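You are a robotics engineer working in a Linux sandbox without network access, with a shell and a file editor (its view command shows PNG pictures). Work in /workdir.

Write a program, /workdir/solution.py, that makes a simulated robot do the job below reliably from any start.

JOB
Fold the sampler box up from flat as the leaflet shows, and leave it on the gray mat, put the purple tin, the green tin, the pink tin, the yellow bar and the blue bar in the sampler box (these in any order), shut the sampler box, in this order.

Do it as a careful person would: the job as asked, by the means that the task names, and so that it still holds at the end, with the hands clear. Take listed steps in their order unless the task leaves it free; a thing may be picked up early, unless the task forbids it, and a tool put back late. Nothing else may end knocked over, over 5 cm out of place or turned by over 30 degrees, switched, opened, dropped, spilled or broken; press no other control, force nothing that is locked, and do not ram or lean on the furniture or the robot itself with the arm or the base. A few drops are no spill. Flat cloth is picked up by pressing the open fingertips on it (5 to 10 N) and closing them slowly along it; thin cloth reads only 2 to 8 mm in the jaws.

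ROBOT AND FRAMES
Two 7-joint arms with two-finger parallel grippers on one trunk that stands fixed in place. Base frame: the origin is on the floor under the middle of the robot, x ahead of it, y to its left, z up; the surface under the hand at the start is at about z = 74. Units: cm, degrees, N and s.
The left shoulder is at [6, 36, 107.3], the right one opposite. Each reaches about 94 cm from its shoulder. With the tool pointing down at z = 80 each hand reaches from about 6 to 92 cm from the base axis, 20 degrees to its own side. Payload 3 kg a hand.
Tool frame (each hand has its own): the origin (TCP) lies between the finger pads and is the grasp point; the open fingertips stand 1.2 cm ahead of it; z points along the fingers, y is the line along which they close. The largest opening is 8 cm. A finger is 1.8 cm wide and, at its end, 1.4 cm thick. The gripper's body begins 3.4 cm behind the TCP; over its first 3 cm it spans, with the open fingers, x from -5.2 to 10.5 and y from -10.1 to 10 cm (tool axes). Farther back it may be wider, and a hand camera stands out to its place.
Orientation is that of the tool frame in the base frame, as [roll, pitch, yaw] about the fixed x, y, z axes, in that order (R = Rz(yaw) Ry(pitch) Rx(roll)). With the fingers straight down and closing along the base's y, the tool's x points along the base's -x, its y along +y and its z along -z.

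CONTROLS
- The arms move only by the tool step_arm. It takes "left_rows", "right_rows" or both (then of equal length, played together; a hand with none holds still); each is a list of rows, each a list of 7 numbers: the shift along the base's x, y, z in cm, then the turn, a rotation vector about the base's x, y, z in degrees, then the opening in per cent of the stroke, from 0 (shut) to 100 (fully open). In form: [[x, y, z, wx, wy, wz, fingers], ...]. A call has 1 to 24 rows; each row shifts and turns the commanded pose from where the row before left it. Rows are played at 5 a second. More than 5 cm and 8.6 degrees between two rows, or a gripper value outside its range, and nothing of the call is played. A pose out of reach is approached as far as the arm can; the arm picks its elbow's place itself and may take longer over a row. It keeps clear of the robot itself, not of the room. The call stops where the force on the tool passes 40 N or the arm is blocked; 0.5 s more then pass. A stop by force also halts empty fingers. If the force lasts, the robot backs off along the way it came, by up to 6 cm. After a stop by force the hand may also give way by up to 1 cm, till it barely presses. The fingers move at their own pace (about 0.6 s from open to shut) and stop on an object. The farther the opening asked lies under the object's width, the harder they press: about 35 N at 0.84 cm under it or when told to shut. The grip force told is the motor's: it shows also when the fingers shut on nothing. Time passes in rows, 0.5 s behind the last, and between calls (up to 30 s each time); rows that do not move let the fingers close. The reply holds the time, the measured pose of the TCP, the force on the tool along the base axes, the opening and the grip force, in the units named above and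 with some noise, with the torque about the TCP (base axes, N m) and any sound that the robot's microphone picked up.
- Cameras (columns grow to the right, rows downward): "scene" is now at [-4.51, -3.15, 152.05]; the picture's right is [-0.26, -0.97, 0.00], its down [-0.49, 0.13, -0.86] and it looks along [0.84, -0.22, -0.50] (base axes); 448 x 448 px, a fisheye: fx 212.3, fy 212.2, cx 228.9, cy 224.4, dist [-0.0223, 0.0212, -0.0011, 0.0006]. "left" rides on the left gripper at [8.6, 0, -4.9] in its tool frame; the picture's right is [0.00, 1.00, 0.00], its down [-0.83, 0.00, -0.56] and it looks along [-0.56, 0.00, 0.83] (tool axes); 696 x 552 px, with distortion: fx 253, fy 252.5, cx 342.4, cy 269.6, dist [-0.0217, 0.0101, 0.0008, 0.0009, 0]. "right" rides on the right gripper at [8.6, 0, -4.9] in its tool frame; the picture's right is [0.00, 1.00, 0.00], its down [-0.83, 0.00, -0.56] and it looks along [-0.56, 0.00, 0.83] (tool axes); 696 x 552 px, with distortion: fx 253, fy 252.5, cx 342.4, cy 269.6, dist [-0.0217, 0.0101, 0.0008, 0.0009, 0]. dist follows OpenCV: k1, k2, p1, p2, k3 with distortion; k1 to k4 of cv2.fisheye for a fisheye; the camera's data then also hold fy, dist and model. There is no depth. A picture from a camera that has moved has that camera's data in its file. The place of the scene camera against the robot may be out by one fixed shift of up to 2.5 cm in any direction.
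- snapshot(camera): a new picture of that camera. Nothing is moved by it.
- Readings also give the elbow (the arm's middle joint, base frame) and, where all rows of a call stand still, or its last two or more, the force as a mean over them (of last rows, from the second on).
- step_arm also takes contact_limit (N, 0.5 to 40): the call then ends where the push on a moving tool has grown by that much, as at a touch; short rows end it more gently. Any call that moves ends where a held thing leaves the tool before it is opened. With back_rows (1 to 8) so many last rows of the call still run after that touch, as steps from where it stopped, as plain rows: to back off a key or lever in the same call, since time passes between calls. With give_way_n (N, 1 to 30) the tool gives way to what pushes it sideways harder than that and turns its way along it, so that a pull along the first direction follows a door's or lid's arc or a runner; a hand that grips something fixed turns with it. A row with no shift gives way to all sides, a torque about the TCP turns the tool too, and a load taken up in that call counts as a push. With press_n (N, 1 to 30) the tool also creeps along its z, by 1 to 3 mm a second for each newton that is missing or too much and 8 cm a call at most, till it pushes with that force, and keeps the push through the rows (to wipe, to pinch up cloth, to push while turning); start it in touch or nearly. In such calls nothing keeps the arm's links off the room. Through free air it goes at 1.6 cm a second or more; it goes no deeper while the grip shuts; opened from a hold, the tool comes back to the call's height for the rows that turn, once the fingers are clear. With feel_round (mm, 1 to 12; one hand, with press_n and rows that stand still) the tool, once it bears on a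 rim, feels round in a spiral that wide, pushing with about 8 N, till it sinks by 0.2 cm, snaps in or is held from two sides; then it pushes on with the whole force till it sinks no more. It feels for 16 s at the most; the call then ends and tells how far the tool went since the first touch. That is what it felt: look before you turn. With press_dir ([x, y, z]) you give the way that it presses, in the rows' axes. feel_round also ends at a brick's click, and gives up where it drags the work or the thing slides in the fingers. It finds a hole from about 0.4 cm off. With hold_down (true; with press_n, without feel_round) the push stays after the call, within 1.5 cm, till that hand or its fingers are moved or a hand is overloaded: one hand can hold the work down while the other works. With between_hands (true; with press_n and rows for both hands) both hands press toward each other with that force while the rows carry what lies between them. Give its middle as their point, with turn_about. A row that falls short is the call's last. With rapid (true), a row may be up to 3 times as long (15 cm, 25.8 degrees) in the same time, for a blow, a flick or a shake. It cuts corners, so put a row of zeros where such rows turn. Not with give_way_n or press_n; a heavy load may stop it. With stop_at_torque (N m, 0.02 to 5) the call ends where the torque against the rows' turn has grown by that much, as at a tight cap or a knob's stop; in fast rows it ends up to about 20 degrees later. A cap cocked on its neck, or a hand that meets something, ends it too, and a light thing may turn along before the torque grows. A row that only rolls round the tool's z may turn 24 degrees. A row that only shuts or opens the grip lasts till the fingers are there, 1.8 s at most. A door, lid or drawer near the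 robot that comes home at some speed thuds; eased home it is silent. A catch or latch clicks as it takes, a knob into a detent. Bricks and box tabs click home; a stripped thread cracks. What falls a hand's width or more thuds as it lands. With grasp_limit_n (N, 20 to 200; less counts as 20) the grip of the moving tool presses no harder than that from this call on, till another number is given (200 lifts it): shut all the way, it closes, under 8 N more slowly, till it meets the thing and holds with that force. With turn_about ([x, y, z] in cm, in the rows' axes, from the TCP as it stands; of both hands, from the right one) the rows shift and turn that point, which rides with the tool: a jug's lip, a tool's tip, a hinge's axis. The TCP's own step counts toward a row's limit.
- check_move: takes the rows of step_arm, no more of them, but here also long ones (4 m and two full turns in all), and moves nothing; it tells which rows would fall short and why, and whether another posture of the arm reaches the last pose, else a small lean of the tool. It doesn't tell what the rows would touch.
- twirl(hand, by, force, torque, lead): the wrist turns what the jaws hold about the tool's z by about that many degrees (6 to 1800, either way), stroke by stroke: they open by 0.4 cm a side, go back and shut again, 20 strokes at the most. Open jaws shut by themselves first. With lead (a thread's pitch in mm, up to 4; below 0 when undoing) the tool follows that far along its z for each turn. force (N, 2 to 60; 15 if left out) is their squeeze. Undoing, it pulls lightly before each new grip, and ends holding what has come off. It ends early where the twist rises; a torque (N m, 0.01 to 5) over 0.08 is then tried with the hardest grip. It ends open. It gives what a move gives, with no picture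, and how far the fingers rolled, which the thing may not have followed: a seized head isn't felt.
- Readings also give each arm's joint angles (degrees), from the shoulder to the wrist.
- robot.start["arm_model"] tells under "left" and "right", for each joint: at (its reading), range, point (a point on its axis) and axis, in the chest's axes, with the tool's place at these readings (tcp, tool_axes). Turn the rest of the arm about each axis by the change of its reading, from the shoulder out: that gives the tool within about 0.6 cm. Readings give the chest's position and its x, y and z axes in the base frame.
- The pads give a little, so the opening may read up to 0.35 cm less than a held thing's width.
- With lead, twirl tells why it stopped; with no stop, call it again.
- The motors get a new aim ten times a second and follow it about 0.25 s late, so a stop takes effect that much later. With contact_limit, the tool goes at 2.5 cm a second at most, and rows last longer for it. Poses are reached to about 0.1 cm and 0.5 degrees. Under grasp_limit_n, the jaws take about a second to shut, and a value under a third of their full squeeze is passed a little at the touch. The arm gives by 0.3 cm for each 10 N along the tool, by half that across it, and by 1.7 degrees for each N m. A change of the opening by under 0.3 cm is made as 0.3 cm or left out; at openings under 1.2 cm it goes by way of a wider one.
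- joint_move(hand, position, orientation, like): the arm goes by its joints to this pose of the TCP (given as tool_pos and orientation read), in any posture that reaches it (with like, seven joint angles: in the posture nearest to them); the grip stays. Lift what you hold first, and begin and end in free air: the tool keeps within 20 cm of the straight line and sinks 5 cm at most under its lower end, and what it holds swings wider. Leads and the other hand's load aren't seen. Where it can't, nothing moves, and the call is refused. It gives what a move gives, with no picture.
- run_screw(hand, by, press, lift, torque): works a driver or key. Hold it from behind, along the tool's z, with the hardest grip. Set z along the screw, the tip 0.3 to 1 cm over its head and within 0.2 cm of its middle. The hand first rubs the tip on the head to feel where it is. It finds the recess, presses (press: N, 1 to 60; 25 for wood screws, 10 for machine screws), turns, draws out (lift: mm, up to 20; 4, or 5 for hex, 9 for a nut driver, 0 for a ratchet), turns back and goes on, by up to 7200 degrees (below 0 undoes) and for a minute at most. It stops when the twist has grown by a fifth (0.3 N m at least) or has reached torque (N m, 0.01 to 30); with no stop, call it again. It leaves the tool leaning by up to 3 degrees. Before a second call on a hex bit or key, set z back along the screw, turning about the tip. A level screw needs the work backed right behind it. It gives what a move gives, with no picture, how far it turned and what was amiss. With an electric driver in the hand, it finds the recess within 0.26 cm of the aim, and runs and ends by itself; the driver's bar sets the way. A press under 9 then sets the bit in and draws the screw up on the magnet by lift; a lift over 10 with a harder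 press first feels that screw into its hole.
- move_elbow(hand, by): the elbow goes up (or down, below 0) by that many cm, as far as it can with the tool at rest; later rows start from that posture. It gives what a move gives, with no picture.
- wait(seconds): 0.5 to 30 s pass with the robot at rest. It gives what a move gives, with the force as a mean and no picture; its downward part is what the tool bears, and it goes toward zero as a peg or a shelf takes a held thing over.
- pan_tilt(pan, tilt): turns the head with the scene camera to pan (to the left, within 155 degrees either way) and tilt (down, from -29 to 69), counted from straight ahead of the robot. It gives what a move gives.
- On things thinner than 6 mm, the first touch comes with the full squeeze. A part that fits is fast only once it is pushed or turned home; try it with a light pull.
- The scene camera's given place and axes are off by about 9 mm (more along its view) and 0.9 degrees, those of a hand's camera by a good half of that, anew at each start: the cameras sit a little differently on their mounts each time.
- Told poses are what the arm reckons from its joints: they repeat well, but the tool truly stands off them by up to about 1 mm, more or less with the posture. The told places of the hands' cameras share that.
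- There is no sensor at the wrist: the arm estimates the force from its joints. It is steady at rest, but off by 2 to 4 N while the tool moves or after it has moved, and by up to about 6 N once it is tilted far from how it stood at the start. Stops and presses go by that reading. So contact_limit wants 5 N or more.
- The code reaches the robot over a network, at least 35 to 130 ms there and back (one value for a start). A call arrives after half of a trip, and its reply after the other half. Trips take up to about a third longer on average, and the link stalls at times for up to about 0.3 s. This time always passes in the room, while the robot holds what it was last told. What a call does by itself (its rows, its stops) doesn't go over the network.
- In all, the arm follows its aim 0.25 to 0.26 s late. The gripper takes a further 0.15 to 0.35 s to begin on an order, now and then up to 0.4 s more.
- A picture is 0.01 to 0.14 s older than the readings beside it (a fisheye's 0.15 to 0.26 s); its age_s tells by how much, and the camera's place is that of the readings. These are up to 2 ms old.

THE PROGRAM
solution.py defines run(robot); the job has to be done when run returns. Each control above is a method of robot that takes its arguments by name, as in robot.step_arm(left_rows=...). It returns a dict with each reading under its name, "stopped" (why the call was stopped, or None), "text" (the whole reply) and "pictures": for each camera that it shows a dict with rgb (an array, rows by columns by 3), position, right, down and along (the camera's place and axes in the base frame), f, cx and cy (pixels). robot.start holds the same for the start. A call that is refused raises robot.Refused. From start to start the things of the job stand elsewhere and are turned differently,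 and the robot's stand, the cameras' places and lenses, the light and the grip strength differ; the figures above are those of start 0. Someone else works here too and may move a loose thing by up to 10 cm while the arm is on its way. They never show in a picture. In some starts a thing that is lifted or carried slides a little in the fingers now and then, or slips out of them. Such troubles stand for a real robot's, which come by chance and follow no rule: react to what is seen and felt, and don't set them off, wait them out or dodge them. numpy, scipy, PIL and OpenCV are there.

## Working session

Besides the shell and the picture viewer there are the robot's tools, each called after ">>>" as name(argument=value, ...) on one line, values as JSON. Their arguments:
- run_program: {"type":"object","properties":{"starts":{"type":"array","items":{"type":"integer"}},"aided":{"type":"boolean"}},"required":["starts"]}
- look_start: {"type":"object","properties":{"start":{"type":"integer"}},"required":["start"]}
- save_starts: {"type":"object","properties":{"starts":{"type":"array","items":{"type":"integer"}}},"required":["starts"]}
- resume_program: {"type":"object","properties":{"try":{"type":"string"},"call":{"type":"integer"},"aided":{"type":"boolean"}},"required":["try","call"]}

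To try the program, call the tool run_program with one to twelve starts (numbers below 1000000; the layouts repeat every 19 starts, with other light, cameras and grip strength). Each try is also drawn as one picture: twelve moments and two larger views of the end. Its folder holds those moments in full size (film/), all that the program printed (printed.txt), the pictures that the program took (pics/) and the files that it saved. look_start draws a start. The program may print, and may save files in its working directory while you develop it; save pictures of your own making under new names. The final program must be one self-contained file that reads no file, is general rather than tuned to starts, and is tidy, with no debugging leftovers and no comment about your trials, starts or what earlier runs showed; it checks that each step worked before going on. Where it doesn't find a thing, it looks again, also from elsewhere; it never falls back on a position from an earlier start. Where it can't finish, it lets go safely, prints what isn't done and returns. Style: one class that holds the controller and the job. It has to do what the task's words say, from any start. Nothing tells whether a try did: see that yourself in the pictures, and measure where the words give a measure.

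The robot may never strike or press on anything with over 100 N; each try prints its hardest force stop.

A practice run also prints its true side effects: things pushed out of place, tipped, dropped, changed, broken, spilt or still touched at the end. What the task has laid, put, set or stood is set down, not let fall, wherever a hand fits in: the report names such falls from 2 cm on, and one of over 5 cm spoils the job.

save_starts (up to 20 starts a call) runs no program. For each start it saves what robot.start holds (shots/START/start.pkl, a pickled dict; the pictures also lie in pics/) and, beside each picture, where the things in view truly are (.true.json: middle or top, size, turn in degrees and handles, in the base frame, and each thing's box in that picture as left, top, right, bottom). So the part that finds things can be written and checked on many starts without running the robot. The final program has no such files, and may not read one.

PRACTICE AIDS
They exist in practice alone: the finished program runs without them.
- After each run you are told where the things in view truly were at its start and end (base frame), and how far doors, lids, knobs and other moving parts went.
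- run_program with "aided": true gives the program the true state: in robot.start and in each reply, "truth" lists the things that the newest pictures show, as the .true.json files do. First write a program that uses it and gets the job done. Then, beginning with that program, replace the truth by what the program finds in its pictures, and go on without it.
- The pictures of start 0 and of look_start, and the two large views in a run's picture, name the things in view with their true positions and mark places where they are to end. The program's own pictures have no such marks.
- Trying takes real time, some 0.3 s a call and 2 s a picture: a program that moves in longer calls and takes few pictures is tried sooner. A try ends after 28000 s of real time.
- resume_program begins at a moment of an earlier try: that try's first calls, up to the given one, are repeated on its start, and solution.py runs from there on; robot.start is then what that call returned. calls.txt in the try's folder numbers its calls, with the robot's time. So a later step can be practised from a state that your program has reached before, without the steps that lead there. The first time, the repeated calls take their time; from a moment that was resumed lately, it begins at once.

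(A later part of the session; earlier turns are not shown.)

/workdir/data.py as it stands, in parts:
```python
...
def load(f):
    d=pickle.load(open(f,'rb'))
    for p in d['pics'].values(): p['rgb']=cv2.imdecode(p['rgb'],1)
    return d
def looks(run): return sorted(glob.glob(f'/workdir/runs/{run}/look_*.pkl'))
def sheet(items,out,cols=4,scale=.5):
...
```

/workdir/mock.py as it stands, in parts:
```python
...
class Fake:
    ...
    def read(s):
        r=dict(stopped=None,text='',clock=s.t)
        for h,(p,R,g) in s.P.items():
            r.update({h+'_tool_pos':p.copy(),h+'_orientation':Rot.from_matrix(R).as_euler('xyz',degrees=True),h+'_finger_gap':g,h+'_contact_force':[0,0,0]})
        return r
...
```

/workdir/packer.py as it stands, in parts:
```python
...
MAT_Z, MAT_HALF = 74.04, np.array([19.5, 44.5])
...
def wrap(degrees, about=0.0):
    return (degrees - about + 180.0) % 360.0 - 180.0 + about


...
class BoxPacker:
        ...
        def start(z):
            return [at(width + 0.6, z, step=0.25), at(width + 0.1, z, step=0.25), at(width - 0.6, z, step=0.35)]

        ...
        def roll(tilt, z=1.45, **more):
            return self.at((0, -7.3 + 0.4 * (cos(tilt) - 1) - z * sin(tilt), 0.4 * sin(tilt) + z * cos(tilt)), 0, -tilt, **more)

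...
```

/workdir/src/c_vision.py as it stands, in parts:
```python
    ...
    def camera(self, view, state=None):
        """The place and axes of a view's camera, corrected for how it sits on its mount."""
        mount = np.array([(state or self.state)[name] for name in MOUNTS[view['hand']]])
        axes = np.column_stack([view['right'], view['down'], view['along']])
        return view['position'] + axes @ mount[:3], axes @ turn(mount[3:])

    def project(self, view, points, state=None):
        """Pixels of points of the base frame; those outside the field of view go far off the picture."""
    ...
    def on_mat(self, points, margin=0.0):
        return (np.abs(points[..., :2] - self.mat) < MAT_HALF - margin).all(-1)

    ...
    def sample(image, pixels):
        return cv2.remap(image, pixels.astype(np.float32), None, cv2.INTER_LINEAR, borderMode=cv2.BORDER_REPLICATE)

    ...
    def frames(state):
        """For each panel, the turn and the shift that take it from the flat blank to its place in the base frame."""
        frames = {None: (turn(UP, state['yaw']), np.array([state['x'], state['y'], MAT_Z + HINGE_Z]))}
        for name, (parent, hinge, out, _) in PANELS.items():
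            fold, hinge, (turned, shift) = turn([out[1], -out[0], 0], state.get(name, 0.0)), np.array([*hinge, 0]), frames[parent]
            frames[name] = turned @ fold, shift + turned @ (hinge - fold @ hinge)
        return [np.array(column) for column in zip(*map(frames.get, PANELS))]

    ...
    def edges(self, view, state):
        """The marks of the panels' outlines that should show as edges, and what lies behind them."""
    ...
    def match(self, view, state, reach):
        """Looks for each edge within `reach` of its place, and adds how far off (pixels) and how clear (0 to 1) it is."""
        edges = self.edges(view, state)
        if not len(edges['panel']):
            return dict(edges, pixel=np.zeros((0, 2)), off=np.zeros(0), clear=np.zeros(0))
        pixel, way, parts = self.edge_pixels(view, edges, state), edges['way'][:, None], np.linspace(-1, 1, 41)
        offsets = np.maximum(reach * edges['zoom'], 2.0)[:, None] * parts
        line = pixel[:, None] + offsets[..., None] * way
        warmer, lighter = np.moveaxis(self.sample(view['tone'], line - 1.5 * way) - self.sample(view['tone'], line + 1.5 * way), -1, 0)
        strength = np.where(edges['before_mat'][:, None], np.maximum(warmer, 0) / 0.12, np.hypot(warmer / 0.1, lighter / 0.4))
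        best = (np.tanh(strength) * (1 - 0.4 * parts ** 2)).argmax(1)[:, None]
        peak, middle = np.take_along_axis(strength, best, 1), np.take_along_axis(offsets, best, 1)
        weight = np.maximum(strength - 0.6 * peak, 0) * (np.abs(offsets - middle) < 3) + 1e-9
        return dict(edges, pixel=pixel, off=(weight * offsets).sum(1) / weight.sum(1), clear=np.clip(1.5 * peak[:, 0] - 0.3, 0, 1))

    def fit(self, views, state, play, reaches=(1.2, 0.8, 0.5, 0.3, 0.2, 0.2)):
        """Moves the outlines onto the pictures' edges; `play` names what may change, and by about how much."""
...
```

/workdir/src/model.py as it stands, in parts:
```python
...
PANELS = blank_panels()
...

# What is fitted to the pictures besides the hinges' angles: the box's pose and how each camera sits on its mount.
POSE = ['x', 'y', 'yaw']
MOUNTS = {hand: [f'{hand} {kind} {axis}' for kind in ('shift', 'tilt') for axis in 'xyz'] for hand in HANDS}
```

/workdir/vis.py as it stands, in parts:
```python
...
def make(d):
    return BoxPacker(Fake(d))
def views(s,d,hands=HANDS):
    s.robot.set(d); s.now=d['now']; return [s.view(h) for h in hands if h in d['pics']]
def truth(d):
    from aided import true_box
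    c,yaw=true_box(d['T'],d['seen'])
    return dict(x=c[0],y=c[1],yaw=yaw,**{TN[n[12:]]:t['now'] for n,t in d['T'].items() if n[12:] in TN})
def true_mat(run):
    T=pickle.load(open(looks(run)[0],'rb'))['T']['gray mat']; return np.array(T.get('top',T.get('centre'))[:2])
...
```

```bash
cd /workdir && cat aided.py build.py solution.py mock.py
```

```text
"""Dev subclass: logging, truth, data recording."""
import pickle, numpy as np
from packer import *
from dev import clear
TN={'back wall':'back','left back ear':'far back ear','left side':'far side','lid':'lid','left lid wing':'far wing','right back ear':'near back ear','front wall':'front','wall top':'top','left front ear':'far front ear','inner wall':'inner','right lid wing':'near wing','right side':'near side','right front ear':'near front ear','lid flap':'flap'}
AB={'back':'BW','far back ear':'fBE','far side':'fS','lid':'LID','far wing':'fW','near back ear':'nBE','front':'FW','top':'WT','far front ear':'fFE','inner':'IW','near wing':'nW','near side':'nS','near front ear':'nFE','flap':'FL'}
def true_box(T,seen):
    b=T['sampler box']; c=np.array(b['centre'][:2]); yaw=wrap(b['yaw'],180); num=0; den=1/.29**2
    for n,Y in(('back wall',7.56),('front wall',-7.56),('lid',12.81),('lid flap',27.06),('wall top',-12.81),('inner wall',-13.38)):
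        t=T.get('sampler box '+n)
        if t and 'sampler box '+n in seen and 'pivot' in t and abs(t['pivot'][2]-74.2)<.15 and abs(np.hypot(*(t['pivot'][:2]-c))-abs(Y))<.25:
            d=(np.array(t['pivot'][:2])-c)*np.sign(Y); a=wrap(np.degrees(np.arctan2(d[1],d[0]))-90-yaw); w=1/np.degrees(.04/abs(Y))**2
            if abs(a)<1: num+=w*a; den+=w
    return c,yaw+num/den
class Log:
    verbose=True
    def init_dev(s):
        s.T={}; s.seen=[]; s.upd(s.robot.start); s.nlook=0; s.last={}; s.stage=''; s.q6=99; s.moved={}
    def upd(s,r):
        if r.get('truth'): s.seen=[t['name'] for t in r['truth']]
        for t in r.get('truth',[]):
            o=s.T.get(t['name'])
            if o and 'centre' in t and (t['name']=='sampler box' or ' tin' in t['name'] or ' bar' in t['name']):
                d=np.subtract(t['centre'],o['centre'])
                if np.linalg.norm(d)>1.5 and min(np.linalg.norm(s.pose(h)[0]-t['centre']) for h in HANDS)>(5 if t['name']!='sampler box' else 0): print('  MOVED',t['name'],d.round(1),'t=%.0f'%s.now['clock'])
            s.T[t['name']]=t
    def angles(s): return {TN[n[12:]]:t['now'] for n,t in s.T.items() if n[12:] in TN}
    def play(s,rows,options):
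        S={h:list(s.pose(h))+[s.now[h+'_finger_gap']] for h in HANDS}; m=99
        for i in range(len(next(iter(rows.values())))):
            for h in HANDS:
                if h+'_rows' in rows:
                    r=rows[h+'_rows'][i]; S[h]=[S[h][0]+r[:3],turn(r[3:6])@S[h][1],r[6]*.08]
            if i%2 and np.linalg.norm(S['left'][0]-S['right'][0])<26: m=min(m,clear(*S['left'],*S['right']))
        if m<1.0: print('  !! hand clearance %.1f'%m)
        super().play(rows,options); s.upd(s.now)
        s.q6=min(s.q6,*(abs(s.now[h+'_joint angles'][5]) for h in HANDS))
        if s.now['stopped']: print('  STOP t=%.0f'%s.now['clock'],s.now['stopped'][:150])
        for l in s.now['text'].split('\n'):
            if 'hear' in l: print('  SOUND t=%.0f'%s.now['clock'],l)
            elif 'short' in l or 'reach' in l or 'robot' in l: print('  NOTE',l[:260])
    def wait(s,t):
        super().wait(t); s.upd(s.now)
    def note(s,tag=''):
        if not s.T or not s.verbose: return
        b=s.T['sampler box']; d=s.axes.T@(np.array(b['centre'])-s.origin); A=s.angles()
        a=' '.join(f'{AB[n]}={v:.0f}' for n,v in A.items() if abs(v-s.last.get(n,0))>.9); s.last.update({n:v for n,v in A.items() if abs(v-s.last.get(n,0))>.9})
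        f=lambda h:h[0].upper()+' '+' '.join(f'{v:.1f}' for v in s.tips(h))+' F '+' '.join(f'{v:.0f}' for v in s.axes.T@np.array(s.now[h+'_contact_force']))+' g%.1f'%s.now[h+'_finger_gap']
        print(f"{tag} t={s.now['clock']:.0f} box {d[0]:.1f} {d[1]:.1f} y{wrap(b['yaw']-s.yaw):.0f}{' t%d'%b['tilt'] if b['tilt'] else ''} q6={s.q6:.0f}|",' | '.join(f(h) for h in HANDS),'|',a); s.q6=99
    def record(s,cams,tag):
        pics={}
        for c in cams:
            r=s.robot.snapshot(camera=c); s.upd(r); pics[c]=dict(r['pictures'][c])
        s.nlook+=1
        import cv2
        out={c:{**p,'rgb':cv2.imencode('.png',p['rgb'])[1]} for c,p in pics.items()}
        pickle.dump(dict(tag=s.stage+'/'+tag,pics=out,now={k:v for k,v in s.now.items() if k not in('pictures','truth')},T=dict(s.T),seen=list(s.seen),origin=s.origin.copy(),yaw=s.yaw,angle=dict(s.angle)),open(f"look_{s.now['clock']:06.1f}_{s.nlook:03d}.pkl",'wb'))
        return pics
class Aided(Log,BoxPacker):
    def look(s,*hands,**k):
        import inspect
        s.record(hands or HANDS,inspect.stack()[1].function)
        c,s.yaw=true_box(s.T,s.seen); s.origin=np.array([*c,74.04]); s.angle.update(s.angles())
    def overview(s):
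        s.move(left=[s.at((0,-12,14),-90,gap=8)],right=[s.at((0,22,14),90,gap=8)]); s.look(); s.note('== '+s.stage)
    def items(s):
        plan=[('yellow bar',(5.1,-1.7),0),('blue bar',(-5.1,-1.7),0),('purple tin',(0,-1.2),0),('green tin',(3.3,3.8),-90),('pink tin',(-3.3,3.8),-90)]
        s.go('left',[s.at((0,-16,24),0,gap=8),s.at((4,-42,26),0)]); s.record(['left','scene'],'board')
        for name,(x,y),facing in plan:
            w=3.6 if 'bar' in name else 4.2
            for z in(9,7):
                t=s.T[name]; c=s.axes.T@(np.array(t['centre'])-s.origin)
                f=wrap(2*(t['yaw']-s.yaw+90))/2 if 'bar' in name else facing
                s.go('left',[s.at((c[0],c[1],z),f,gap=w+2.4)]); s.record(['left'],'over '+name)
            s.go('left',[s.at((c[0],c[1],c[2]-.2),f,step=2.5)])
            s.go('left',[dict(gap=0,rows=7)],grasp_limit_n=20); s.record(['left'],'held '+name)
            y0=1.6 if x==0 else y
            ok=s.try_move(left=[s.at((c[0],c[1],8),f,step=3),s.at((x,y0,8),facing)]); s.record(['left'],'carried '+name)
            p,R=s.pose('left'); print(name,'in hand',(R.T@(np.array(s.T[name]['centre'])-p)).round(2),'tilt',s.T[name]['tilt'],'gap',s.now['left_finger_gap'])
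            if ok: s.try_move(left=[s.at((x,y0,1.5),facing,step=2.2),s.at((x,y,1.2),facing,step=1)])
            s.go('left',[dict(gap=w+.7,rows=4),dict(by=UP*8,step=2.5)]); s.look('left')
    def whole(s,first=0):
        def survey():
            s.move(left=[s.at((-54,-30,34),-90,gap=8)],right=[s.at((-54,40,34),90,gap=8)]); s.record(['left','right','scene'],'survey')
            s.mat=np.array(s.T['gray mat'].get('centre',s.T['gray mat'].get('top'))[:2]); c,s.yaw=true_box(s.T,s.seen); s.origin=np.array([*c,74.04])
            s.slide_blank(s.mat[0]-7,s.mat[1]-3,11.5)
            s.move(left=[s.at((0,-14,20),-90)],right=[s.at((0,22,20),90)]); s.look()
            s.move(left=[s.at((3,-10,14),0)],right=[s.at((3,16,14),0)]); s.look()
        def shift():
            x=np.clip(56,s.mat[0]-6,s.mat[0]+3)
            if abs(x-s.origin[0])>1.5: s.slide_blank(x,s.mat[1]-3,17)
        steps=[('survey',survey),('near side',lambda:s.fold_side(1)),('far side',lambda:(s.fold_side(-1),s.overview())),
          ('far front ear',lambda:s.fold_ear(-1,-1)),('far back ear',lambda:s.fold_ear(-1,1)),('shift',shift),
          ('near front ear',lambda:s.fold_ear(1,-1)),('near back ear',lambda:(s.fold_ear(1,1),s.overview())),('roll',lambda:(s.roll_front(),s.overview())),
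          ('near wing',lambda:s.fold_lid_part(1,170,2)),('far wing',lambda:s.fold_lid_part(-1,170,2)),('flap',lambda:(s.fold_lid_part(0,125,0),s.overview())),
          ('back',lambda:(s.raise_back(),s.look())),('items',s.items),('shut',lambda:(s.shut_lid(),s.overview()))]
        for s.stage,f in steps[first:]:
            try: f(); s.note('== '+s.stage)
            except RuntimeError as e: s.note('FAILED '+s.stage); s.record(HANDS,'failed'); return
"""Joins the parts in src/ into one module."""
import sys
parts=['a_head','model','b_motion','c_vision','d_steps','e_items','f_job']
import os
text=''.join(open(f'/workdir/src/{p}.py').read() for p in parts if os.path.exists(f'/workdir/src/{p}.py'))
open(sys.argv[1] if len(sys.argv)>1 else '/workdir/packer.py','w').write(text.rstrip()+'\n')
import sys
sys.path.insert(0,'/workdir')
from aided import *
def run(robot):
    s=Aided(robot); s.init_dev(); s.stage='roll'; s.look(); s.jaw['left']=7.6; s.jaw['right']=8
    s.latch_front(); s.overview(); s.whole(9)
"""Offline stand-in: integrates rows, tracks joints, reports clearances."""
import numpy as np, cv2, sys
from aided import *
from dev import cloud, hand_boxes
from kin import ARM
Rot=Rotation
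class Fake:
    def __init__(s,poses,box,mat):
        s.P={h:[np.array(poses[h][0],float),poses[h][1].copy(),8.0] for h in HANDS}; s.t=0; s.box=box; s.mat=mat
        s.q={h:ARM[h].ik(*s.P[h][:2],ARM[h].q0,300,mid=.002)[0] for h in HANDS}; s.start=s.read(); s.reset(); s.log=[]
    def reset(s): s.w=dict(hand=99,wrist=99,near=99,far=0,q6=99,low=99,leaf=99)
    def read(s):
        r=dict(stopped=None,text='',clock=s.t)
        for h,(p,R,g) in s.P.items():
            r.update({h+'_tool_pos':p.copy(),h+'_orientation':Rot.from_matrix(R).as_euler('xyz',degrees=True),h+'_finger_gap':g,h+'_contact_force':[0,0,0]})
        return r
    def step_arm(s,left_rows=None,right_rows=None,**o):
        rows=dict(left=left_rows,right=right_rows); w=s.w
        for i in range(len(left_rows or right_rows)):
            ch={}
            for h in HANDS:
                if rows[h]:
                    r=rows[h][i]; assert np.linalg.norm(r[:3])<=5 and np.linalg.norm(r[3:6])<=8.6,r
                    s.P[h]=[s.P[h][0]+r[:3],turn(r[3:6],1)@s.P[h][1],r[6]*.08]; p,R,g=s.P[h]
                    if i%3==0:
                        q,e=ARM[h].ik(p,R,s.q[h],30); s.q[h]=q; w['q6']=min(w['q6'],q[5])
                        d=np.hypot(*((p-20*R[:,2])[:2]-[6,36 if h=='left' else -36])); w['near']=min(w['near'],d); w['far']=max(w['far'],d)
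                        C=cloud(round(g)); Q=C@R.T+p; w['low']=min(w['low'],Q[C[:,2]<-3.5,2].min()-74)
                        w['leaf']=min(w['leaf'],np.maximum(abs(Q[:,1]-s.mat[1])-21,np.maximum(Q[:,2]-102,(s.mat[0]+18.3+.73*(Q[:,2]-74)-Q[:,0])*.81)).min())
                p,R,g=s.P[h]; ch[h]=np.array([p-R[:,2]*d for d in (11,14,17,20,23)])
            w['wrist']=min(w['wrist'],np.linalg.norm(ch['left'][:,None]-ch['right'],axis=2).min())
            if i%2 and np.linalg.norm(s.P['left'][0]-s.P['right'][0])<28: w['hand']=min(w['hand'],clear(*s.P['left'],*s.P['right']))
            s.t+=.2
        s.t+=.5; return s.read()
    def wait(s,seconds): s.t+=seconds; return s.read()
class M(Aided):
    def play(s,rows,o): BoxPacker.play(s,rows,o)
    def look(s,*a,**k): s.angle['back']=31
    def record(s,*a): pass
    def items(s): pass
    def upd(s,r): pass
    def slide_blank(s,x,y,g):
        s.origin=np.array([x,y,74.04]); s.yaw=180; BoxPacker.slide_blank(s,x,y,g)
    def note(s,tag=''):
        r=s.robot; r.log.append((tag,{h:(s.axes.T@(p-s.origin),s.axes.T@R,g) for h,(p,R,g) in r.P.items()}))
        if tag.startswith('==') and r.w['wrist']<99: print(f'{tag:18} t={r.t:.0f}',' '.join(f'{a}={b:.1f}' for a,b in r.w.items())); r.reset()
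def make(mat):
    R=np.diag([-1.,1,-1]); s=M(Fake(dict(left=([53,35,102],R),right=([60,-11,103],R)),None,mat)); s.init_dev()
    s.T={'gray mat':dict(top=[*mat,74]),'sampler box':dict(centre=[mat[0]-6,mat[1]-3,74.2],yaw=180)}; return s
if __name__=='__main__':
    for mat in eval(sys.argv[1]): print(mat); make(mat).whole()
```

```bash
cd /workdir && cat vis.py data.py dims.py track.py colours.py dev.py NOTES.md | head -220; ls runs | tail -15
```

```text
"""Offline harness for the vision part."""
import sys,time; sys.path.insert(0,'/workdir')
from data import *
import packer
from packer import *
TN={'back wall':'back','left back ear':'far back ear','left side':'far side','lid':'lid','left lid wing':'far wing','right back ear':'near back ear','front wall':'front','wall top':'top','left front ear':'far front ear','inner wall':'inner','right lid wing':'near wing','right side':'near side','right front ear':'near front ear','lid flap':'flap'}
class Fake:
    def __init__(s,d): s.set(d); s.start=d['now']
    def set(s,d): s.d=d
    def snapshot(s,camera): return dict(pictures={camera:s.d['pics'][camera]})
def make(d):
    return BoxPacker(Fake(d))
def views(s,d,hands=HANDS):
    s.robot.set(d); s.now=d['now']; return [s.view(h) for h in hands if h in d['pics']]
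def truth(d):
    from aided import true_box
    c,yaw=true_box(d['T'],d['seen'])
    return dict(x=c[0],y=c[1],yaw=yaw,**{TN[n[12:]]:t['now'] for n,t in d['T'].items() if n[12:] in TN})
def true_mat(run):
    T=pickle.load(open(looks(run)[0],'rb'))['T']['gray mat']; return np.array(T.get('top',T.get('centre'))[:2])
def draw(s,v,state,reach=.3,z=1):
    e=s.match(v,state,reach); im=cv2.resize(v['rgb'],None,fx=z,fy=z,interpolation=cv2.INTER_CUBIC)
    for p,m,c in zip(e['pixel'],e['before_mat'],e['clear']):
        cv2.circle(im,tuple(np.int32((p+.5)*z*8-4)),10,((0,255,0) if m else (0,200,255)) if c>.5 else (255,0,0),-1,cv2.LINE_AA,3)
    return im
def calibrated(run,extra=True):
    L=[load(f) for f in looks(run)[:12]]; L=[d for d in L if d['tag']=='survey/survey'][1:]
    s=make(L[0]); s.mat=true_mat(run); V=sum((views(s,d) for d in L),[]); T=truth(L[0])
    s.state=s.fit(V,{**s.state,**T},{'x':2,'y':2,'yaw':2,**{n:.5 for n in MOUNTS['left']+MOUNTS['right']}},(2,1.5,1,.6,.4,.2,.2,.2))
    return s,V,T
import pickle,glob,cv2,numpy as np
def load(f):
    d=pickle.load(open(f,'rb'))
    for p in d['pics'].values(): p['rgb']=cv2.imdecode(p['rgb'],1)
    return d
def looks(run): return sorted(glob.glob(f'/workdir/runs/{run}/look_*.pkl'))
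def sheet(items,out,cols=4,scale=.5):
    ims=[]
    for im,t in items:
        im=cv2.resize(im,None,fx=scale,fy=scale,interpolation=cv2.INTER_AREA); im=np.ascontiguousarray(im[:,:,::-1]); cv2.putText(im,t,(3,12),0,.42,(0,255,255),1); ims.append(im)
    h=max(i.shape[0] for i in ims); w=max(i.shape[1] for i in ims)
    ims=[cv2.copyMakeBorder(i,0,h-i.shape[0],0,w-i.shape[1],0) for i in ims]
    while len(ims)%cols: ims.append(np.zeros_like(ims[0]))
    cv2.imwrite(out,np.vstack([np.hstack(ims[i:i+cols]) for i in range(0,len(ims),cols)]))
from vis import *
rows=[]
for run in sys.argv[1:]:
    s,V,T=calibrated(run); st=s.state
    print(run,[round(float(st[k]-T[k]),2) for k in POSE],[np.round([st[n] for n in MOUNTS[h]],2) for h in HANDS])
    for v in V:
        e=s.match(v,st,.4); m=e['before_mat']&(e['clear']>.5)
        print('   %d %.2f %.2f'%(m.sum(),e['off'][m].mean(),e['off'][m].std()),end='')
        for i in np.where(m)[0]:
            k=np.argmin(np.linalg.norm(MARK_PLACE[:,:2]-e['flat'][i,:2],axis=1)+(MARK_PANEL!=e['panel'][i])*9)
            px=s.edge_pixels(v,{'panel':e['panel'][i:i+1],'flat':e['flat'][i:i+1]+MARK_OUT[k]*.1},st)[0]; g=(px-e['pixel'][i])@e['way'][i]/.1
            if g>5: rows.append((k,e['off'][i]/g,g,np.sign(e['flat'][i,2])))
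    print()
R=np.array(rows); k=R[:,0].astype(int); names=list(PANELS); G={}
for j,r in zip(k,R):
    key=(names[MARK_PANEL[j]].replace('near ','').replace('far ',''),round(abs(float(MARK_OUT[j,0])),2),round(float(MARK_OUT[j,1]),2),'top' if r[3]>0 else 'bot')
    G.setdefault(key,[]).append(r[1])
for key in sorted(G):
    if len(G[key])>5: print(key,len(G[key]),'%.3f sd %.2f'%(np.median(G[key]),np.std(G[key])))
from vis import *
rng=np.random.default_rng(0)
def run(cal,runs,show=()):
    s,V,T=calibrated(cal); out=[]
    for f in runs:
        d=load(f); T=truth(d); V=views(s,d)
        if 'survey' in d['tag'] or 'item' in d['tag']: continue
        st={**s.state,**T}
        for k in POSE: st[k]+=rng.normal()*(.3 if k!='yaw' else .8)
        up=[n for n in HINGES if abs(st[n])>3]
        for n in up: st[n]+=rng.normal()*3
        t=time.time(); st=s.fit(V,st,{'x':1,'y':1,'yaw':2,**{n:6 for n in up}}); t=time.time()-t
        tip=s.pose(V[0]['hand'])[0]; loc=turn(UP,-T['yaw'])@(tip-[T['x'],T['y'],0]); err=turn(UP,st['yaw'])@loc+[st['x'],st['y'],0]-tip
        E=[s.match(v,st,.25) for v in V]; m=np.concatenate([e['clear'][e['before_mat']] for e in E]); o=np.concatenate([e['clear'][~e['before_mat']] for e in E])
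        print(f[-7:-4],d['tag'][:26].ljust(26),''.join(v['hand'][0] for v in V).ljust(2),'%.2f %.2f %.1f | at hand %.2f %.2f | mat %d %.2f other %d %.2f %.1fs|'%(*[st[k]-T[k] for k in POSE],*err[:2],len(m),m.mean(),len(o),o.mean(),t),' '.join(f'{n}:{st[n]-T.get(n,0):.0f}' for n in up if abs(st[n]-T.get(n,0))>3))
        if int(f[-7:-4]) in show: out+=[(draw(s,v,st),f[-7:-4]) for v in V]
    return out
if __name__=='__main__':
    o=run('046_start16',looks('046_start16')[9:26],(14,23))
    o+=run('046_start16',looks('053_start16'),(9,42))
    sheet(o,'pics/t.png',2,1)
from vis import *; import json,viz
from collections import defaultdict
G=defaultdict(list)
for n in range(19):
    S=pickle.load(open(f'shots/{n}/start.pkl','rb')); allT={}
    for g in glob.glob(f'shots/{n}/pics/*.true.json'): allT.update({t['name']:t for t in json.load(open(g))['things']})
    for hand in HANDS:
        s=make(dict(now=S,pics=S['pictures'])); v=s.view(hand); s.mat=np.array(allT['gray mat'].get('top',allT['gray mat'].get('centre'))[:2])
        rgb=cv2.GaussianBlur(v['rgb'].astype(np.float32),(0,0),1)+4
        X,Y=np.meshgrid(np.arange(-18,18,.5),np.arange(-43,43,.5)); P=np.stack([X+s.mat[0],Y+s.mat[1],X*0+74],-1); ok=s.shown(v,P)
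        if ok.sum()<300: continue
        C=s.sample(rgb,s.project(v,P))[ok]; w=(C[:,0]-C[:,2])/C.sum(1); g=np.median(C[w<np.percentile(w,15)+.03],0); g/=g.mean()
        def col(c,r=1.2):
            X,Y=np.meshgrid(np.linspace(-r,r,7),np.linspace(-r,r,7)); P=np.stack([X+c[0],Y+c[1],X*0+c[2]],-1)
            if not s.shown(v,P).all(): return None
            c=np.median(s.sample(rgb,s.project(v,P)).reshape(-1,3),0)/g; h=cv2.cvtColor((c/255).astype(np.float32)[None,None],cv2.COLOR_RGB2HSV)[0,0]; return h
        for name,t in allT.items():
            c=None
            if ' tin' in name or ' bar' in name: c=col(np.add(t['centre'],[0,0,.9]))
            elif name in('sampler box','guest towel'): c=col(t['centre'],2)
            elif 'board' in name: c=col(np.add(t['centre'],[0,0,.5]),5)
            if c is not None: G[name].append(c)
        for p in ([s.mat[0]+25,s.mat[1]+35,74],[s.mat[0]-21,s.mat[1]+35,74],[s.mat[0],s.mat[1]+58,74]):
            c=col(p,.5)
            if c is not None: G['wood'].append(c)
        G['grey'].append(g)
for k,v in G.items():
    v=np.array(v); print(k,len(v),np.round(v.min(0),2),np.round(np.median(v,0),2),np.round(v.max(0),2))
import numpy as np
from job import *
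SH={'back wall':'BW','left back ear':'LBE','left side':'LS','lid':'LID','left lid wing':'LW','right back ear':'RBE','front wall':'FW','wall top':'WT','left front ear':'LFE','inner wall':'IW','right lid wing':'RW','right side':'RS','right front ear':'RFE','lid flap':'FL'}
def hand_boxes(g):
    return [((-.9,g/2,-.7),(.9,g/2+1.4,1.2)),((-.9,-g/2-1.4,-.7),(.9,-g/2,1.2)),((-1,g/2,-3.4),(1,g/2+2.7,-.7)),((-1,-g/2-2.7,-3.4),(1,-g/2,-.7)),
      ((-2.2,-10.3,-10.5),(2.2,10.3,-3.4)),((-5.2,-1.6,-8.2),(-2,1.6,-4.7)),((2,-2.2,-8.4),(10.7,2.2,-4.6)),((-4.2,-4.2,-30),(4.2,4.2,-10.5))]
def cloud(g):
    P=[]
    for a,b in hand_boxes(g):
        ax=[np.linspace(a[i],b[i],max(2,int((b[i]-a[i])/1.2)+1)) for i in range(3)]
        Q=np.stack(np.meshgrid(*ax),-1).reshape(-1,3); P.append(Q[(np.isclose(Q,a)|np.isclose(Q,b)).any(1)])
    return np.vstack(P)
CL={}
def clear(pa,Ra,ga,pb,Rb,gb):
    k=round(ga); P=CL.setdefault(k,None)
    if P is None: P=CL[k]=cloud(k)
    Q=(P@Ra.T+pa-pb)@Rb
    return min(np.linalg.norm(np.maximum(0,np.maximum(np.array(a)-Q,Q-np.array(b))),axis=1).min() for a,b in hand_boxes(gb))
class DevMixin:
    quiet=False
    def init_dev(s):
        s.T={}; s.seen=[]; s.upd(s.robot.start); s.ncall=0
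        for h in HANDS: s.jaw[h]=min(8.0,round(s.now[h+'_finger_gap'],1))
    def upd(s,r):
        if r.get('truth'): s.seen=[t['name'] for t in r['truth']]
        for t in r.get('truth',[]): s.T[t['name']]=t
    def setbox(s):
        b=s.T['sampler box']; s.origin=np.array([b['centre'][0],b['centre'][1],74.0]); s.axes=turn(UP,b['yaw'])
    def play(s,rows,options):
        S={h:list(s.pose(h))+[s.now[h+'_finger_gap']] for h in HANDS}; m=99
        if np.linalg.norm(S['left'][0]-S['right'][0])<60:
          for i in range(len(next(iter(rows.values())))):
            for h in HANDS:
                if h+'_rows' in rows:
                    r=rows[h+'_rows'][i]; S[h]=[S[h][0]+r[:3],turn(r[3:6],1)@S[h][1],r[6]*.08]
            if np.linalg.norm(S['left'][0]-S['right'][0])<28: m=min(m,clear(*S['left'],*S['right']))
        if m<1.0: print('  !! hand clearance %.1f'%m)
        super().play(rows,options); s.upd(s.now)
        if s.now['stopped']: print('  STOP',s.now['stopped'])
        for l in s.now['text'].split('\n'):
            if 'sound' in l or 'hear' in l or 'click' in l: print('  SOUND',l)
            elif 'short' in l or 'reach' in l or 'robot' in l: print('  NOTE',l[:260])
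    def wait(s,t):
        super().wait(t); s.upd(s.now)
    def snap(s,c):
        r=s.robot.snapshot(camera=c); s.upd(r); return r['pictures'][c]
    def st(s,tag='',only=None,hands=HANDS):
        b=s.T['sampler box']; d=s.axes.T@(np.array(b['centre'])-s.origin)
        a=' '.join(f"{SH[n[12:]]}={s.T[n]['now']:.0f}"+('' if n in s.seen else '?') for n in sorted(s.T if only else s.seen) if n[12:] in SH and (SH[n[12:]] in only if only else abs(s.T[n]['now'])>1.5))
        f=lambda h:h[0].upper()+' '+' '.join(f'{v:.1f}' for v in s.local(h))+' F '+' '.join(f'{v:.0f}' for v in s.axes.T@np.array(s.now[h+'_contact_force']))+' g%.1f'%s.now[h+'_finger_gap']
        print(f"{tag} t={s.now['clock']:.0f} box {d[0]:.1f} {d[1]:.1f} {d[2]:.1f} y{wrap(b['yaw'],180):.0f} t{b['tilt']}|",' | '.join(f(h) for h in hands),'|',a)
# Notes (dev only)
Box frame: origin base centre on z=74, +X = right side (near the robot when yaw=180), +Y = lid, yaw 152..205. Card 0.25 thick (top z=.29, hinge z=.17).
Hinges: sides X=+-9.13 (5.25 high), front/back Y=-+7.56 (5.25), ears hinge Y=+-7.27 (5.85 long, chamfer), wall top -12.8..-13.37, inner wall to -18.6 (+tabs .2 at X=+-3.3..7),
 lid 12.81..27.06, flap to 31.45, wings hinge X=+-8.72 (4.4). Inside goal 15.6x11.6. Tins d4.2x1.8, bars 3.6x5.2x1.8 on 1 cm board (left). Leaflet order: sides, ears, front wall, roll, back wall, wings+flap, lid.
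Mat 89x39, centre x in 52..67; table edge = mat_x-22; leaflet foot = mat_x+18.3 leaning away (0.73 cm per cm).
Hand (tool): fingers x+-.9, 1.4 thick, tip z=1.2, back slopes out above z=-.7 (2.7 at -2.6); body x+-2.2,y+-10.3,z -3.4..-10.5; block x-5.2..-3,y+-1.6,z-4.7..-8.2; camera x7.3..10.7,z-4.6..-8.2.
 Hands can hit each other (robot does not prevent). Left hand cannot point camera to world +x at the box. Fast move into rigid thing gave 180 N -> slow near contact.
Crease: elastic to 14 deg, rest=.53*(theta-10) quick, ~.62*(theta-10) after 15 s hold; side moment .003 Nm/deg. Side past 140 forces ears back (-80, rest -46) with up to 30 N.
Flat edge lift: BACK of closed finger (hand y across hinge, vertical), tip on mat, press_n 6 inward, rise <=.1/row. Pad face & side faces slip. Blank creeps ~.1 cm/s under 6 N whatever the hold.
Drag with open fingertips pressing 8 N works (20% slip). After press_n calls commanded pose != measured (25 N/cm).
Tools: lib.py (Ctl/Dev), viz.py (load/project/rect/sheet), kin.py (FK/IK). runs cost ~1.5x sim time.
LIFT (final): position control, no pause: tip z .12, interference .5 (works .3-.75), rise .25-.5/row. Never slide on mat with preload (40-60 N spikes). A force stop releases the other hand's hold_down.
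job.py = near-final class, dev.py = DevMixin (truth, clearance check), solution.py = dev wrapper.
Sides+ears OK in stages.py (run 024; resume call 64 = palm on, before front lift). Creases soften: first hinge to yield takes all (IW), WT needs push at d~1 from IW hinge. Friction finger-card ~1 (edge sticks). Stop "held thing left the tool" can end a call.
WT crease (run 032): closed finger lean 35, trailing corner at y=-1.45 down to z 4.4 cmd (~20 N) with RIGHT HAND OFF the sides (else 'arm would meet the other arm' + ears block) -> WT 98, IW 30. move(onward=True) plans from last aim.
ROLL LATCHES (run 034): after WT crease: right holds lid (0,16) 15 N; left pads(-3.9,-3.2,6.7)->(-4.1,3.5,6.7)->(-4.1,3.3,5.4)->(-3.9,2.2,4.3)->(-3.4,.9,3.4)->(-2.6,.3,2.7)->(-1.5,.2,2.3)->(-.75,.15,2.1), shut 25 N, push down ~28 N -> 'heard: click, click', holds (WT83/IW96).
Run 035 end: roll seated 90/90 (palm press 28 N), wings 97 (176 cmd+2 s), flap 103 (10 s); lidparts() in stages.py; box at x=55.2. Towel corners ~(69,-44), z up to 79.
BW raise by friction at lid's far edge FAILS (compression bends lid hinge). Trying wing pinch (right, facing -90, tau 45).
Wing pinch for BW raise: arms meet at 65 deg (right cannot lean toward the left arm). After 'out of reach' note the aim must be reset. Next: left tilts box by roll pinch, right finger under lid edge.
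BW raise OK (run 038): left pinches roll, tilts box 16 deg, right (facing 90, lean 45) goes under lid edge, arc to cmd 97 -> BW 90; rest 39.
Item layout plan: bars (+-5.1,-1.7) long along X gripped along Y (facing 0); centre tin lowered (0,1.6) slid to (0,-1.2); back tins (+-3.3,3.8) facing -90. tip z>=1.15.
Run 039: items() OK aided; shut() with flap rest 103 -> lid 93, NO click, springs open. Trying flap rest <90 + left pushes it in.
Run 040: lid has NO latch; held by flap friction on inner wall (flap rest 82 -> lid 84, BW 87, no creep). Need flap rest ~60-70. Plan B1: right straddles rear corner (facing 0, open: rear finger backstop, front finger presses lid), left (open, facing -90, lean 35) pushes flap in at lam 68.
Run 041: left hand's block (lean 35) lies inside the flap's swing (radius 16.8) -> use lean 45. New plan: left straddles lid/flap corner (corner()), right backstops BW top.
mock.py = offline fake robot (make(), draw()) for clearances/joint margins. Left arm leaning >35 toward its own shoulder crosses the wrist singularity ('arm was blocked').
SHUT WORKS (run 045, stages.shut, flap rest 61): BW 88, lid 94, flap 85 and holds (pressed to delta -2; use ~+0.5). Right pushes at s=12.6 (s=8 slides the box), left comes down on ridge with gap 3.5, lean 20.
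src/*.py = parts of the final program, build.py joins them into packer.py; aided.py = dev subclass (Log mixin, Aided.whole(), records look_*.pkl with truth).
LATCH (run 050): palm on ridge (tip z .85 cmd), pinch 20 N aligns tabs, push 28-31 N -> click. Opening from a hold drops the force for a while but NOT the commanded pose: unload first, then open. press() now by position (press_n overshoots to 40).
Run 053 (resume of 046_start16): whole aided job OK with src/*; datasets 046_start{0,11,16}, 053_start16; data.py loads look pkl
041_start8
042_start8
043_start8
044_start8
045_start8
046_start0
046_start11
046_start16
047_start16
048_start16
049_start16
050_start16
051_start16
052_start16
053_start16
```

View /workdir/start0/pics/000_scene.png

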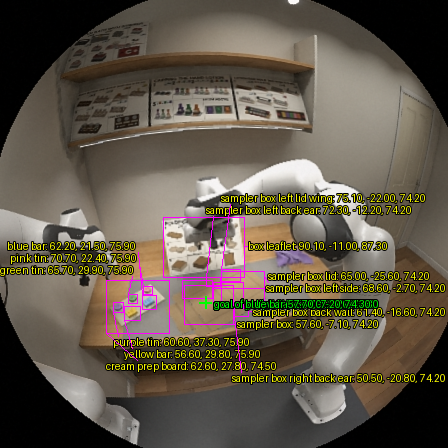

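View /workdir/start0/pics/000_left.png

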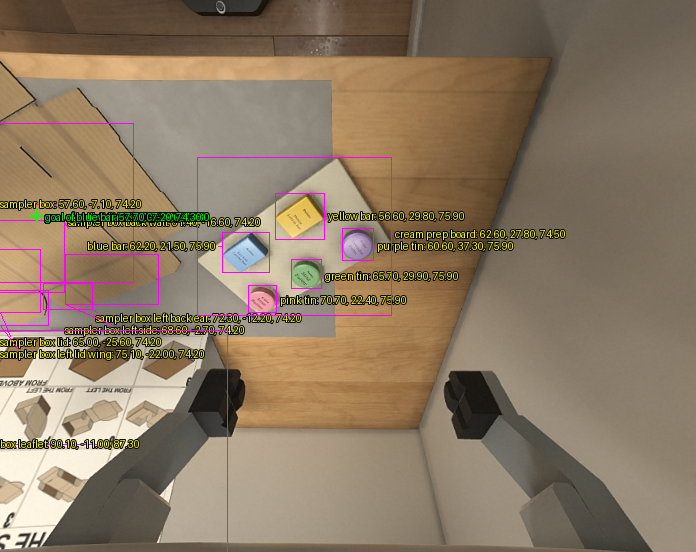

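```bash
cd /workdir && python3 - <<'E'
from data import *
ims=[]
for run in('046_start16','046_start0','046_start11'):
    L=looks(run); d=load(L[0]); print(run,len(L),[load(f)['tag'] for f in L[:8]])
    for h in('left','right'): ims.append((d['pics'][h]['rgb'],run+h))
sheet(ims,'pics/t.png',2,.7)
E
```

```text
046_start16 65 ['survey/survey', 'survey/slide_blank', 'survey/slide_blank', 'survey/slide_blank', 'survey/slide_blank', 'survey/slide_blank', 'survey/slide_blank', 'survey/survey']
046_start0 26 ['survey/survey', 'survey/slide_blank', 'survey/slide_blank', 'survey/slide_blank', 'survey/slide_blank', 'survey/slide_blank', 'survey/slide_blank', 'survey/survey']
046_start11 11 ['survey/survey', 'survey/slide_blank', 'survey/slide_blank', 'survey/slide_blank', 'survey/slide_blank', 'survey/slide_blank', 'survey/slide_blank', 'survey/survey']
```

View /workdir/pics/t.png

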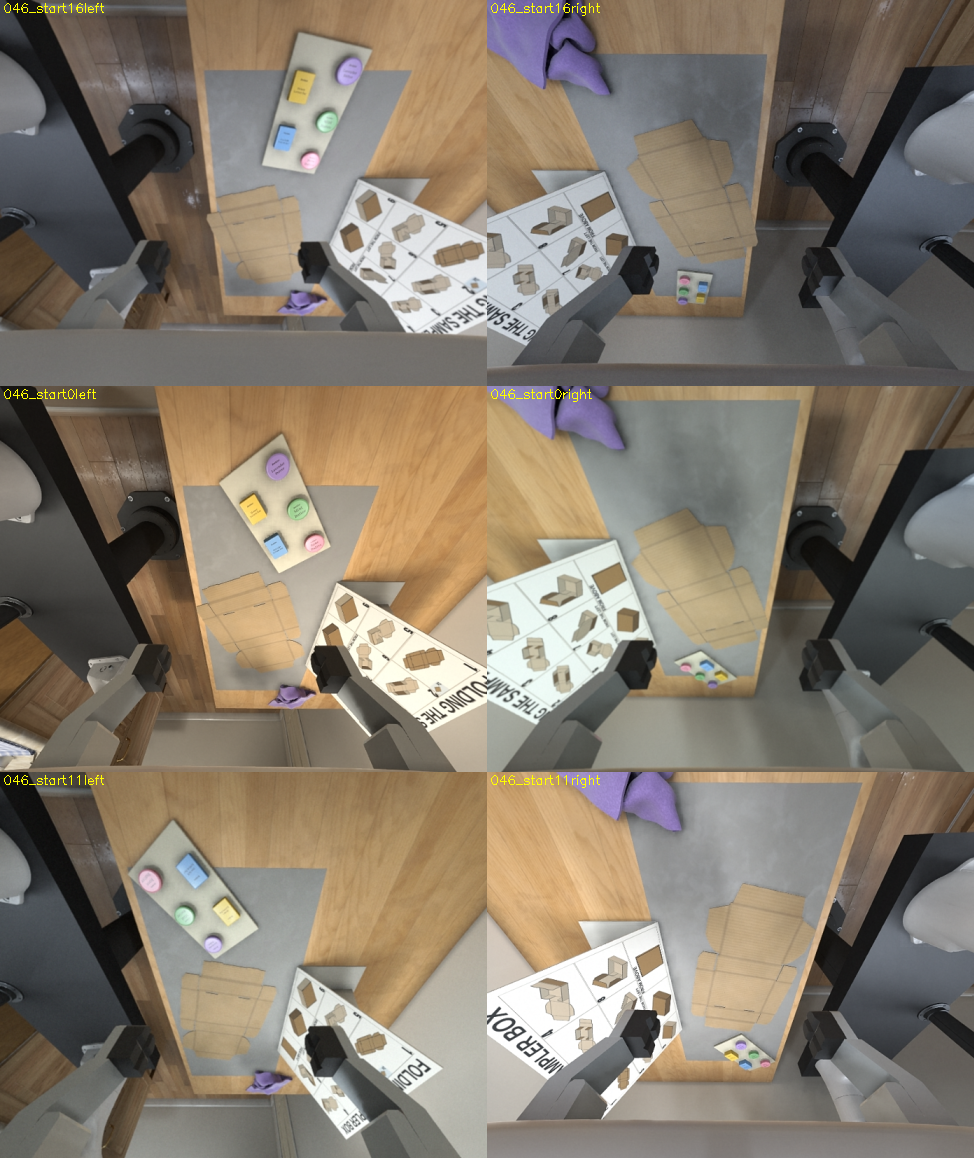

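```bash
cd /workdir && python3 - <<'E'
import re
p='src/model.py'; t=open(p).read()
t=t.replace("""# What is fitted""","""# The table's top in cells of half a cm.
CELL = 0.5
TABLE = np.stack(np.meshgrid(np.arange(15, 105, CELL), np.arange(-80, 70, CELL), [MAT_Z], indexing='ij'), -1)[:, :, 0]

# What is fitted""")
open(p,'w').write(t)
p='src/c_vision.py'; t=open(p).read()
t=t.replace("line - 1.5 * way) - self.sample(view['tone'], line + 1.5 * way)","line - 2 * way) - self.sample(view['tone'], line + 2 * way)")
t=t.rstrip('\n')+'''

    def score(self, views, state):
        """How well a state explains the pictures: edges that show count for it, missing ones against it."""
        found = [self.match(view, state, 0.25) for view in views]
        return sum(((edges['clear'] - 0.5) * np.where(edges['before_mat'], 1.0, 0.5)).sum() for edges in found)

    def table_warmth(self, view):
        return self.sample(view['tone'][..., 0].copy(), self.project(view, TABLE)), self.shown(view, TABLE)

    def find_mat(self, views):
        """The mat is the rectangle at whose border the table's wood begins."""
        half, votes = np.int32(MAT_HALF / CELL), 0.0
        for warmth, shown in map(self.table_warmth, views):
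            for axis in (0, 1):
                rise = np.clip(np.roll(warmth, -2, axis) - np.roll(warmth, 2, axis), -0.2, 0.2) * shown
                border = ndimage.convolve1d(rise, np.ones(2 * half[1 - axis] + 1), 1 - axis, mode='constant')
                votes += np.roll(border, -half[axis], axis) - np.roll(border, half[axis], axis)
        self.mat = TABLE.reshape(-1, 3)[ndimage.gaussian_filter(votes, 1).argmax(), :2]

    def silhouette(self, view, state):
        """The cells of the table that the box hides."""
        eye, cells = self.camera(view)[0], np.zeros(TABLE.shape[:2], np.float32)
        for turned, shift, (*_, outline) in zip(*self.frames(state), PANELS.values()):
            rays = np.array(outline) @ turned[:, :2].T + shift - eye
            ground = eye + rays * (MAT_Z - eye[2]) / np.minimum(rays[:, 2:], -1)
            cv2.fillPoly(cells, [np.int32(np.round((ground - TABLE[0, 0])[:, 1::-1] / CELL * 8))], 1.0, shift=3)
        return cells

    def find_box(self, views):
        """Lays the box's silhouette over what has the colour of card on the mat."""
        cards, size = [], TABLE.shape[:2]
        for warmth, shown in map(self.table_warmth, views):
            known = shown & self.on_mat(TABLE, 0.5)
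            cards.append(np.clip((warmth - np.percentile(warmth[known], 20) - 0.08) / 0.04, -1, 1) * known)
        spectra, state = [np.fft.rfft2(card) for card in cards], self.state
        for turns in (range(-90, 91, 5), range(-6, 7, 2), range(-2, 3)):
            trials = []
            for twist in turns:
                trial = {**state, 'yaw': state['yaw'] + twist}
                overlap = np.fft.irfft2(sum(spectrum * np.fft.rfft2(self.silhouette(view, trial)).conj()
                                            for view, spectrum in zip(views, spectra)), size)
                x, y = ((np.unravel_index(overlap.argmax(), size) + np.divide(size, 2)) % size - np.divide(size, 2)) * CELL
                trials.append((overlap.max(), {**trial, 'x': state['x'] + x, 'y': state['y'] + y}))
            state = max(trials, key=lambda trial: trial[0])[1]
        return state

'''
open(p,'w').write(t)
E
python3 build.py && cat > t_find.py <<'E'
from vis import *; import json
def test(tag,d,T,mat):
    s=make(d); V=views(s,d); t=time.time(); s.find_mat(V); s.state.update(x=s.mat[0],y=s.mat[1]); st=s.find_box(V)
    st2=s.fit(V,st,{'x':2,'y':2,'yaw':3,**{n:.5 for n in MOUNTS['left']+MOUNTS['right']}},(2,1.5,1,.6,.4,.2,.2,.2)); s.state=st2
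    E=[s.match(v,st2,.25) for v in V]; m=np.concatenate([e['clear'][e['before_mat']] for e in E])
    print(tag,'mat',(s.mat-mat).round(1),'box',[round(float(st[k]-T[k]),1) for k in POSE],[round(float(st2[k]-T[k]),1) for k in POSE],len(m),m.mean().round(2),'%.1fs'%(time.time()-t))
for run in('046_start16','046_start0','046_start11'):
    d=load(looks(run)[0]); test(run,d,truth(d),true_mat(run))
for n in range(19):
    S=pickle.load(open(f'shots/{n}/start.pkl','rb')); A={}
    for g in glob.glob(f'shots/{n}/pics/*.true.json'): A.update({t['name']:t for t in json.load(open(g))['things']})
    b=A['sampler box']; test(n,dict(now=S,pics=S['pictures']),dict(x=b['centre'][0],y=b['centre'][1],yaw=wrap(b['yaw'],180)),np.array(A['gray mat'].get('top',A['gray mat'].get('centre'))[:2]))
E
python3 t_find.py
```

```text
046_start16 mat [-0.6  0. ] box [-0.3, -0.1, 0.3] [-0.4, -0.4, -0.3] 386 0.87 0.5s
046_start0 mat [-0.1 -0.5] box [-0.1, -0.4, 1.3] [0.1, -0.2, -0.2] 459 0.82 0.6s
046_start11 mat [-0.6 -0.5] box [-0.5, -0.8, -0.7] [-0.4, -0.3, -0.0] 505 0.83 0.6s
0 mat [0.9 1. ] box [-0.1, 0.1, 0.0] [0.2, 0.3, -0.5] 334 0.83 0.5s
1 mat [-0.6  1. ] box [-0.9, 0.6, 0.0] [-0.2, 0.1, 0.4] 419 0.83 0.5s
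2 mat [-0.1 -1.5] box [-0.2, -0.4, 2.0] [0.2, -0.0, 0.3] 378 0.87 0.5s
3 mat [-0.1  1. ] box [-1.8, -0.7, 0.0] [-0.8, -0.1, -0.2] 211 0.82 0.5s
4 mat [-0.1  0.5] box [0.3, -0.9, 1.0] [-0.3, -0.1, 0.5] 333 0.83 0.5s
5 mat [-0.1  0.5] box [-0.9, 0.2, 0.0] [0.0, -0.1, 0.2] 405 0.89 0.5s
6 mat [-0.6  0.5] box [-0.6, -0.1, -1.0] [-0.2, 0.0, 0.1] 363 0.84 0.5s
7 mat [0.4 0.5] box [0.3, -0.3, -1.0] [0.6, -0.2, -0.6] 380 0.81 0.5s
8 mat [0.4 0. ] box [0.5, -0.2, 0.0] [0.2, -0.2, -0.7] 414 0.89 0.5s
9 mat [0.9 0. ] box [0.1, -0.3, 0.0] [0.1, 0.1, -0.5] 321 0.89 0.5s
10 mat [-0.1  0. ] box [0.1, -0.7, 0.0] [-0.1, -0.4, -0.2] 387 0.83 0.5s
11 mat [-0.6  0.5] box [0.0, 0.2, -1.0] [-0.6, -0.2, -0.6] 377 0.86 0.6s
12 mat [-0.1  0.5] box [0.6, -0.5, 0.0] [0.3, -0.2, -0.2] 331 0.77 0.5s
13 mat [0.4 0.5] box [-0.4, -0.1, 0.0] [-0.2, -0.4, -0.2] 195 0.87 0.5s
14 mat [0.4 1. ] box [0.1, 0.1, 0.0] [0.1, 0.4, -1.0] 434 0.76 0.5s
15 mat [ 0.9 -0.5] box [-0.2, -0.4, 1.0] [-0.0, -0.2, 0.0] 316 0.88 0.5s
16 mat [-0.1  0. ] box [-0.3, -0.1, 0.0] [-0.1, -0.1, -0.8] 345 0.9 0.9s
17 mat [0.4 0.5] box [0.0, 0.3, -1.0] [0.4, -0.1, 0.1] 440 0.85 0.7s
18 mat [0.4 0.5] box [0.4, -0.5, 0.0] [-0.2, -0.1, -0.2] 389 0.8 0.9s
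```

```bash
cd /workdir && python3 - <<'E'
from data import *
ims=[]
for f in looks('053_start16'):
    d=load(f)
    if d['tag'].startswith('items'): ims.append((d['pics']['left']['rgb'],f[-7:-4]+d['tag'][5:]))
print([t for _,t in ims])
sheet([ims[i] for i in (0,2,3,5,12,13,15,24,25)],'pics/t.png',3,.7)
E
```

```text
['013/board', '014/over yellow bar', '015/over yellow bar', '016/held yellow bar', '017/carried yellow bar', '018/items', '019/over blue bar', '020/over blue bar', '021/held blue bar', '022/carried blue bar', '023/items', '024/over purple tin', '025/over purple tin', '026/held purple tin', '027/carried purple tin', '028/items', '029/over green tin', '030/over green tin', '031/held green tin', '032/carried green tin', '033/items', '034/over pink tin', '035/over pink tin', '036/held pink tin', '037/carried pink tin', '038/items']
```

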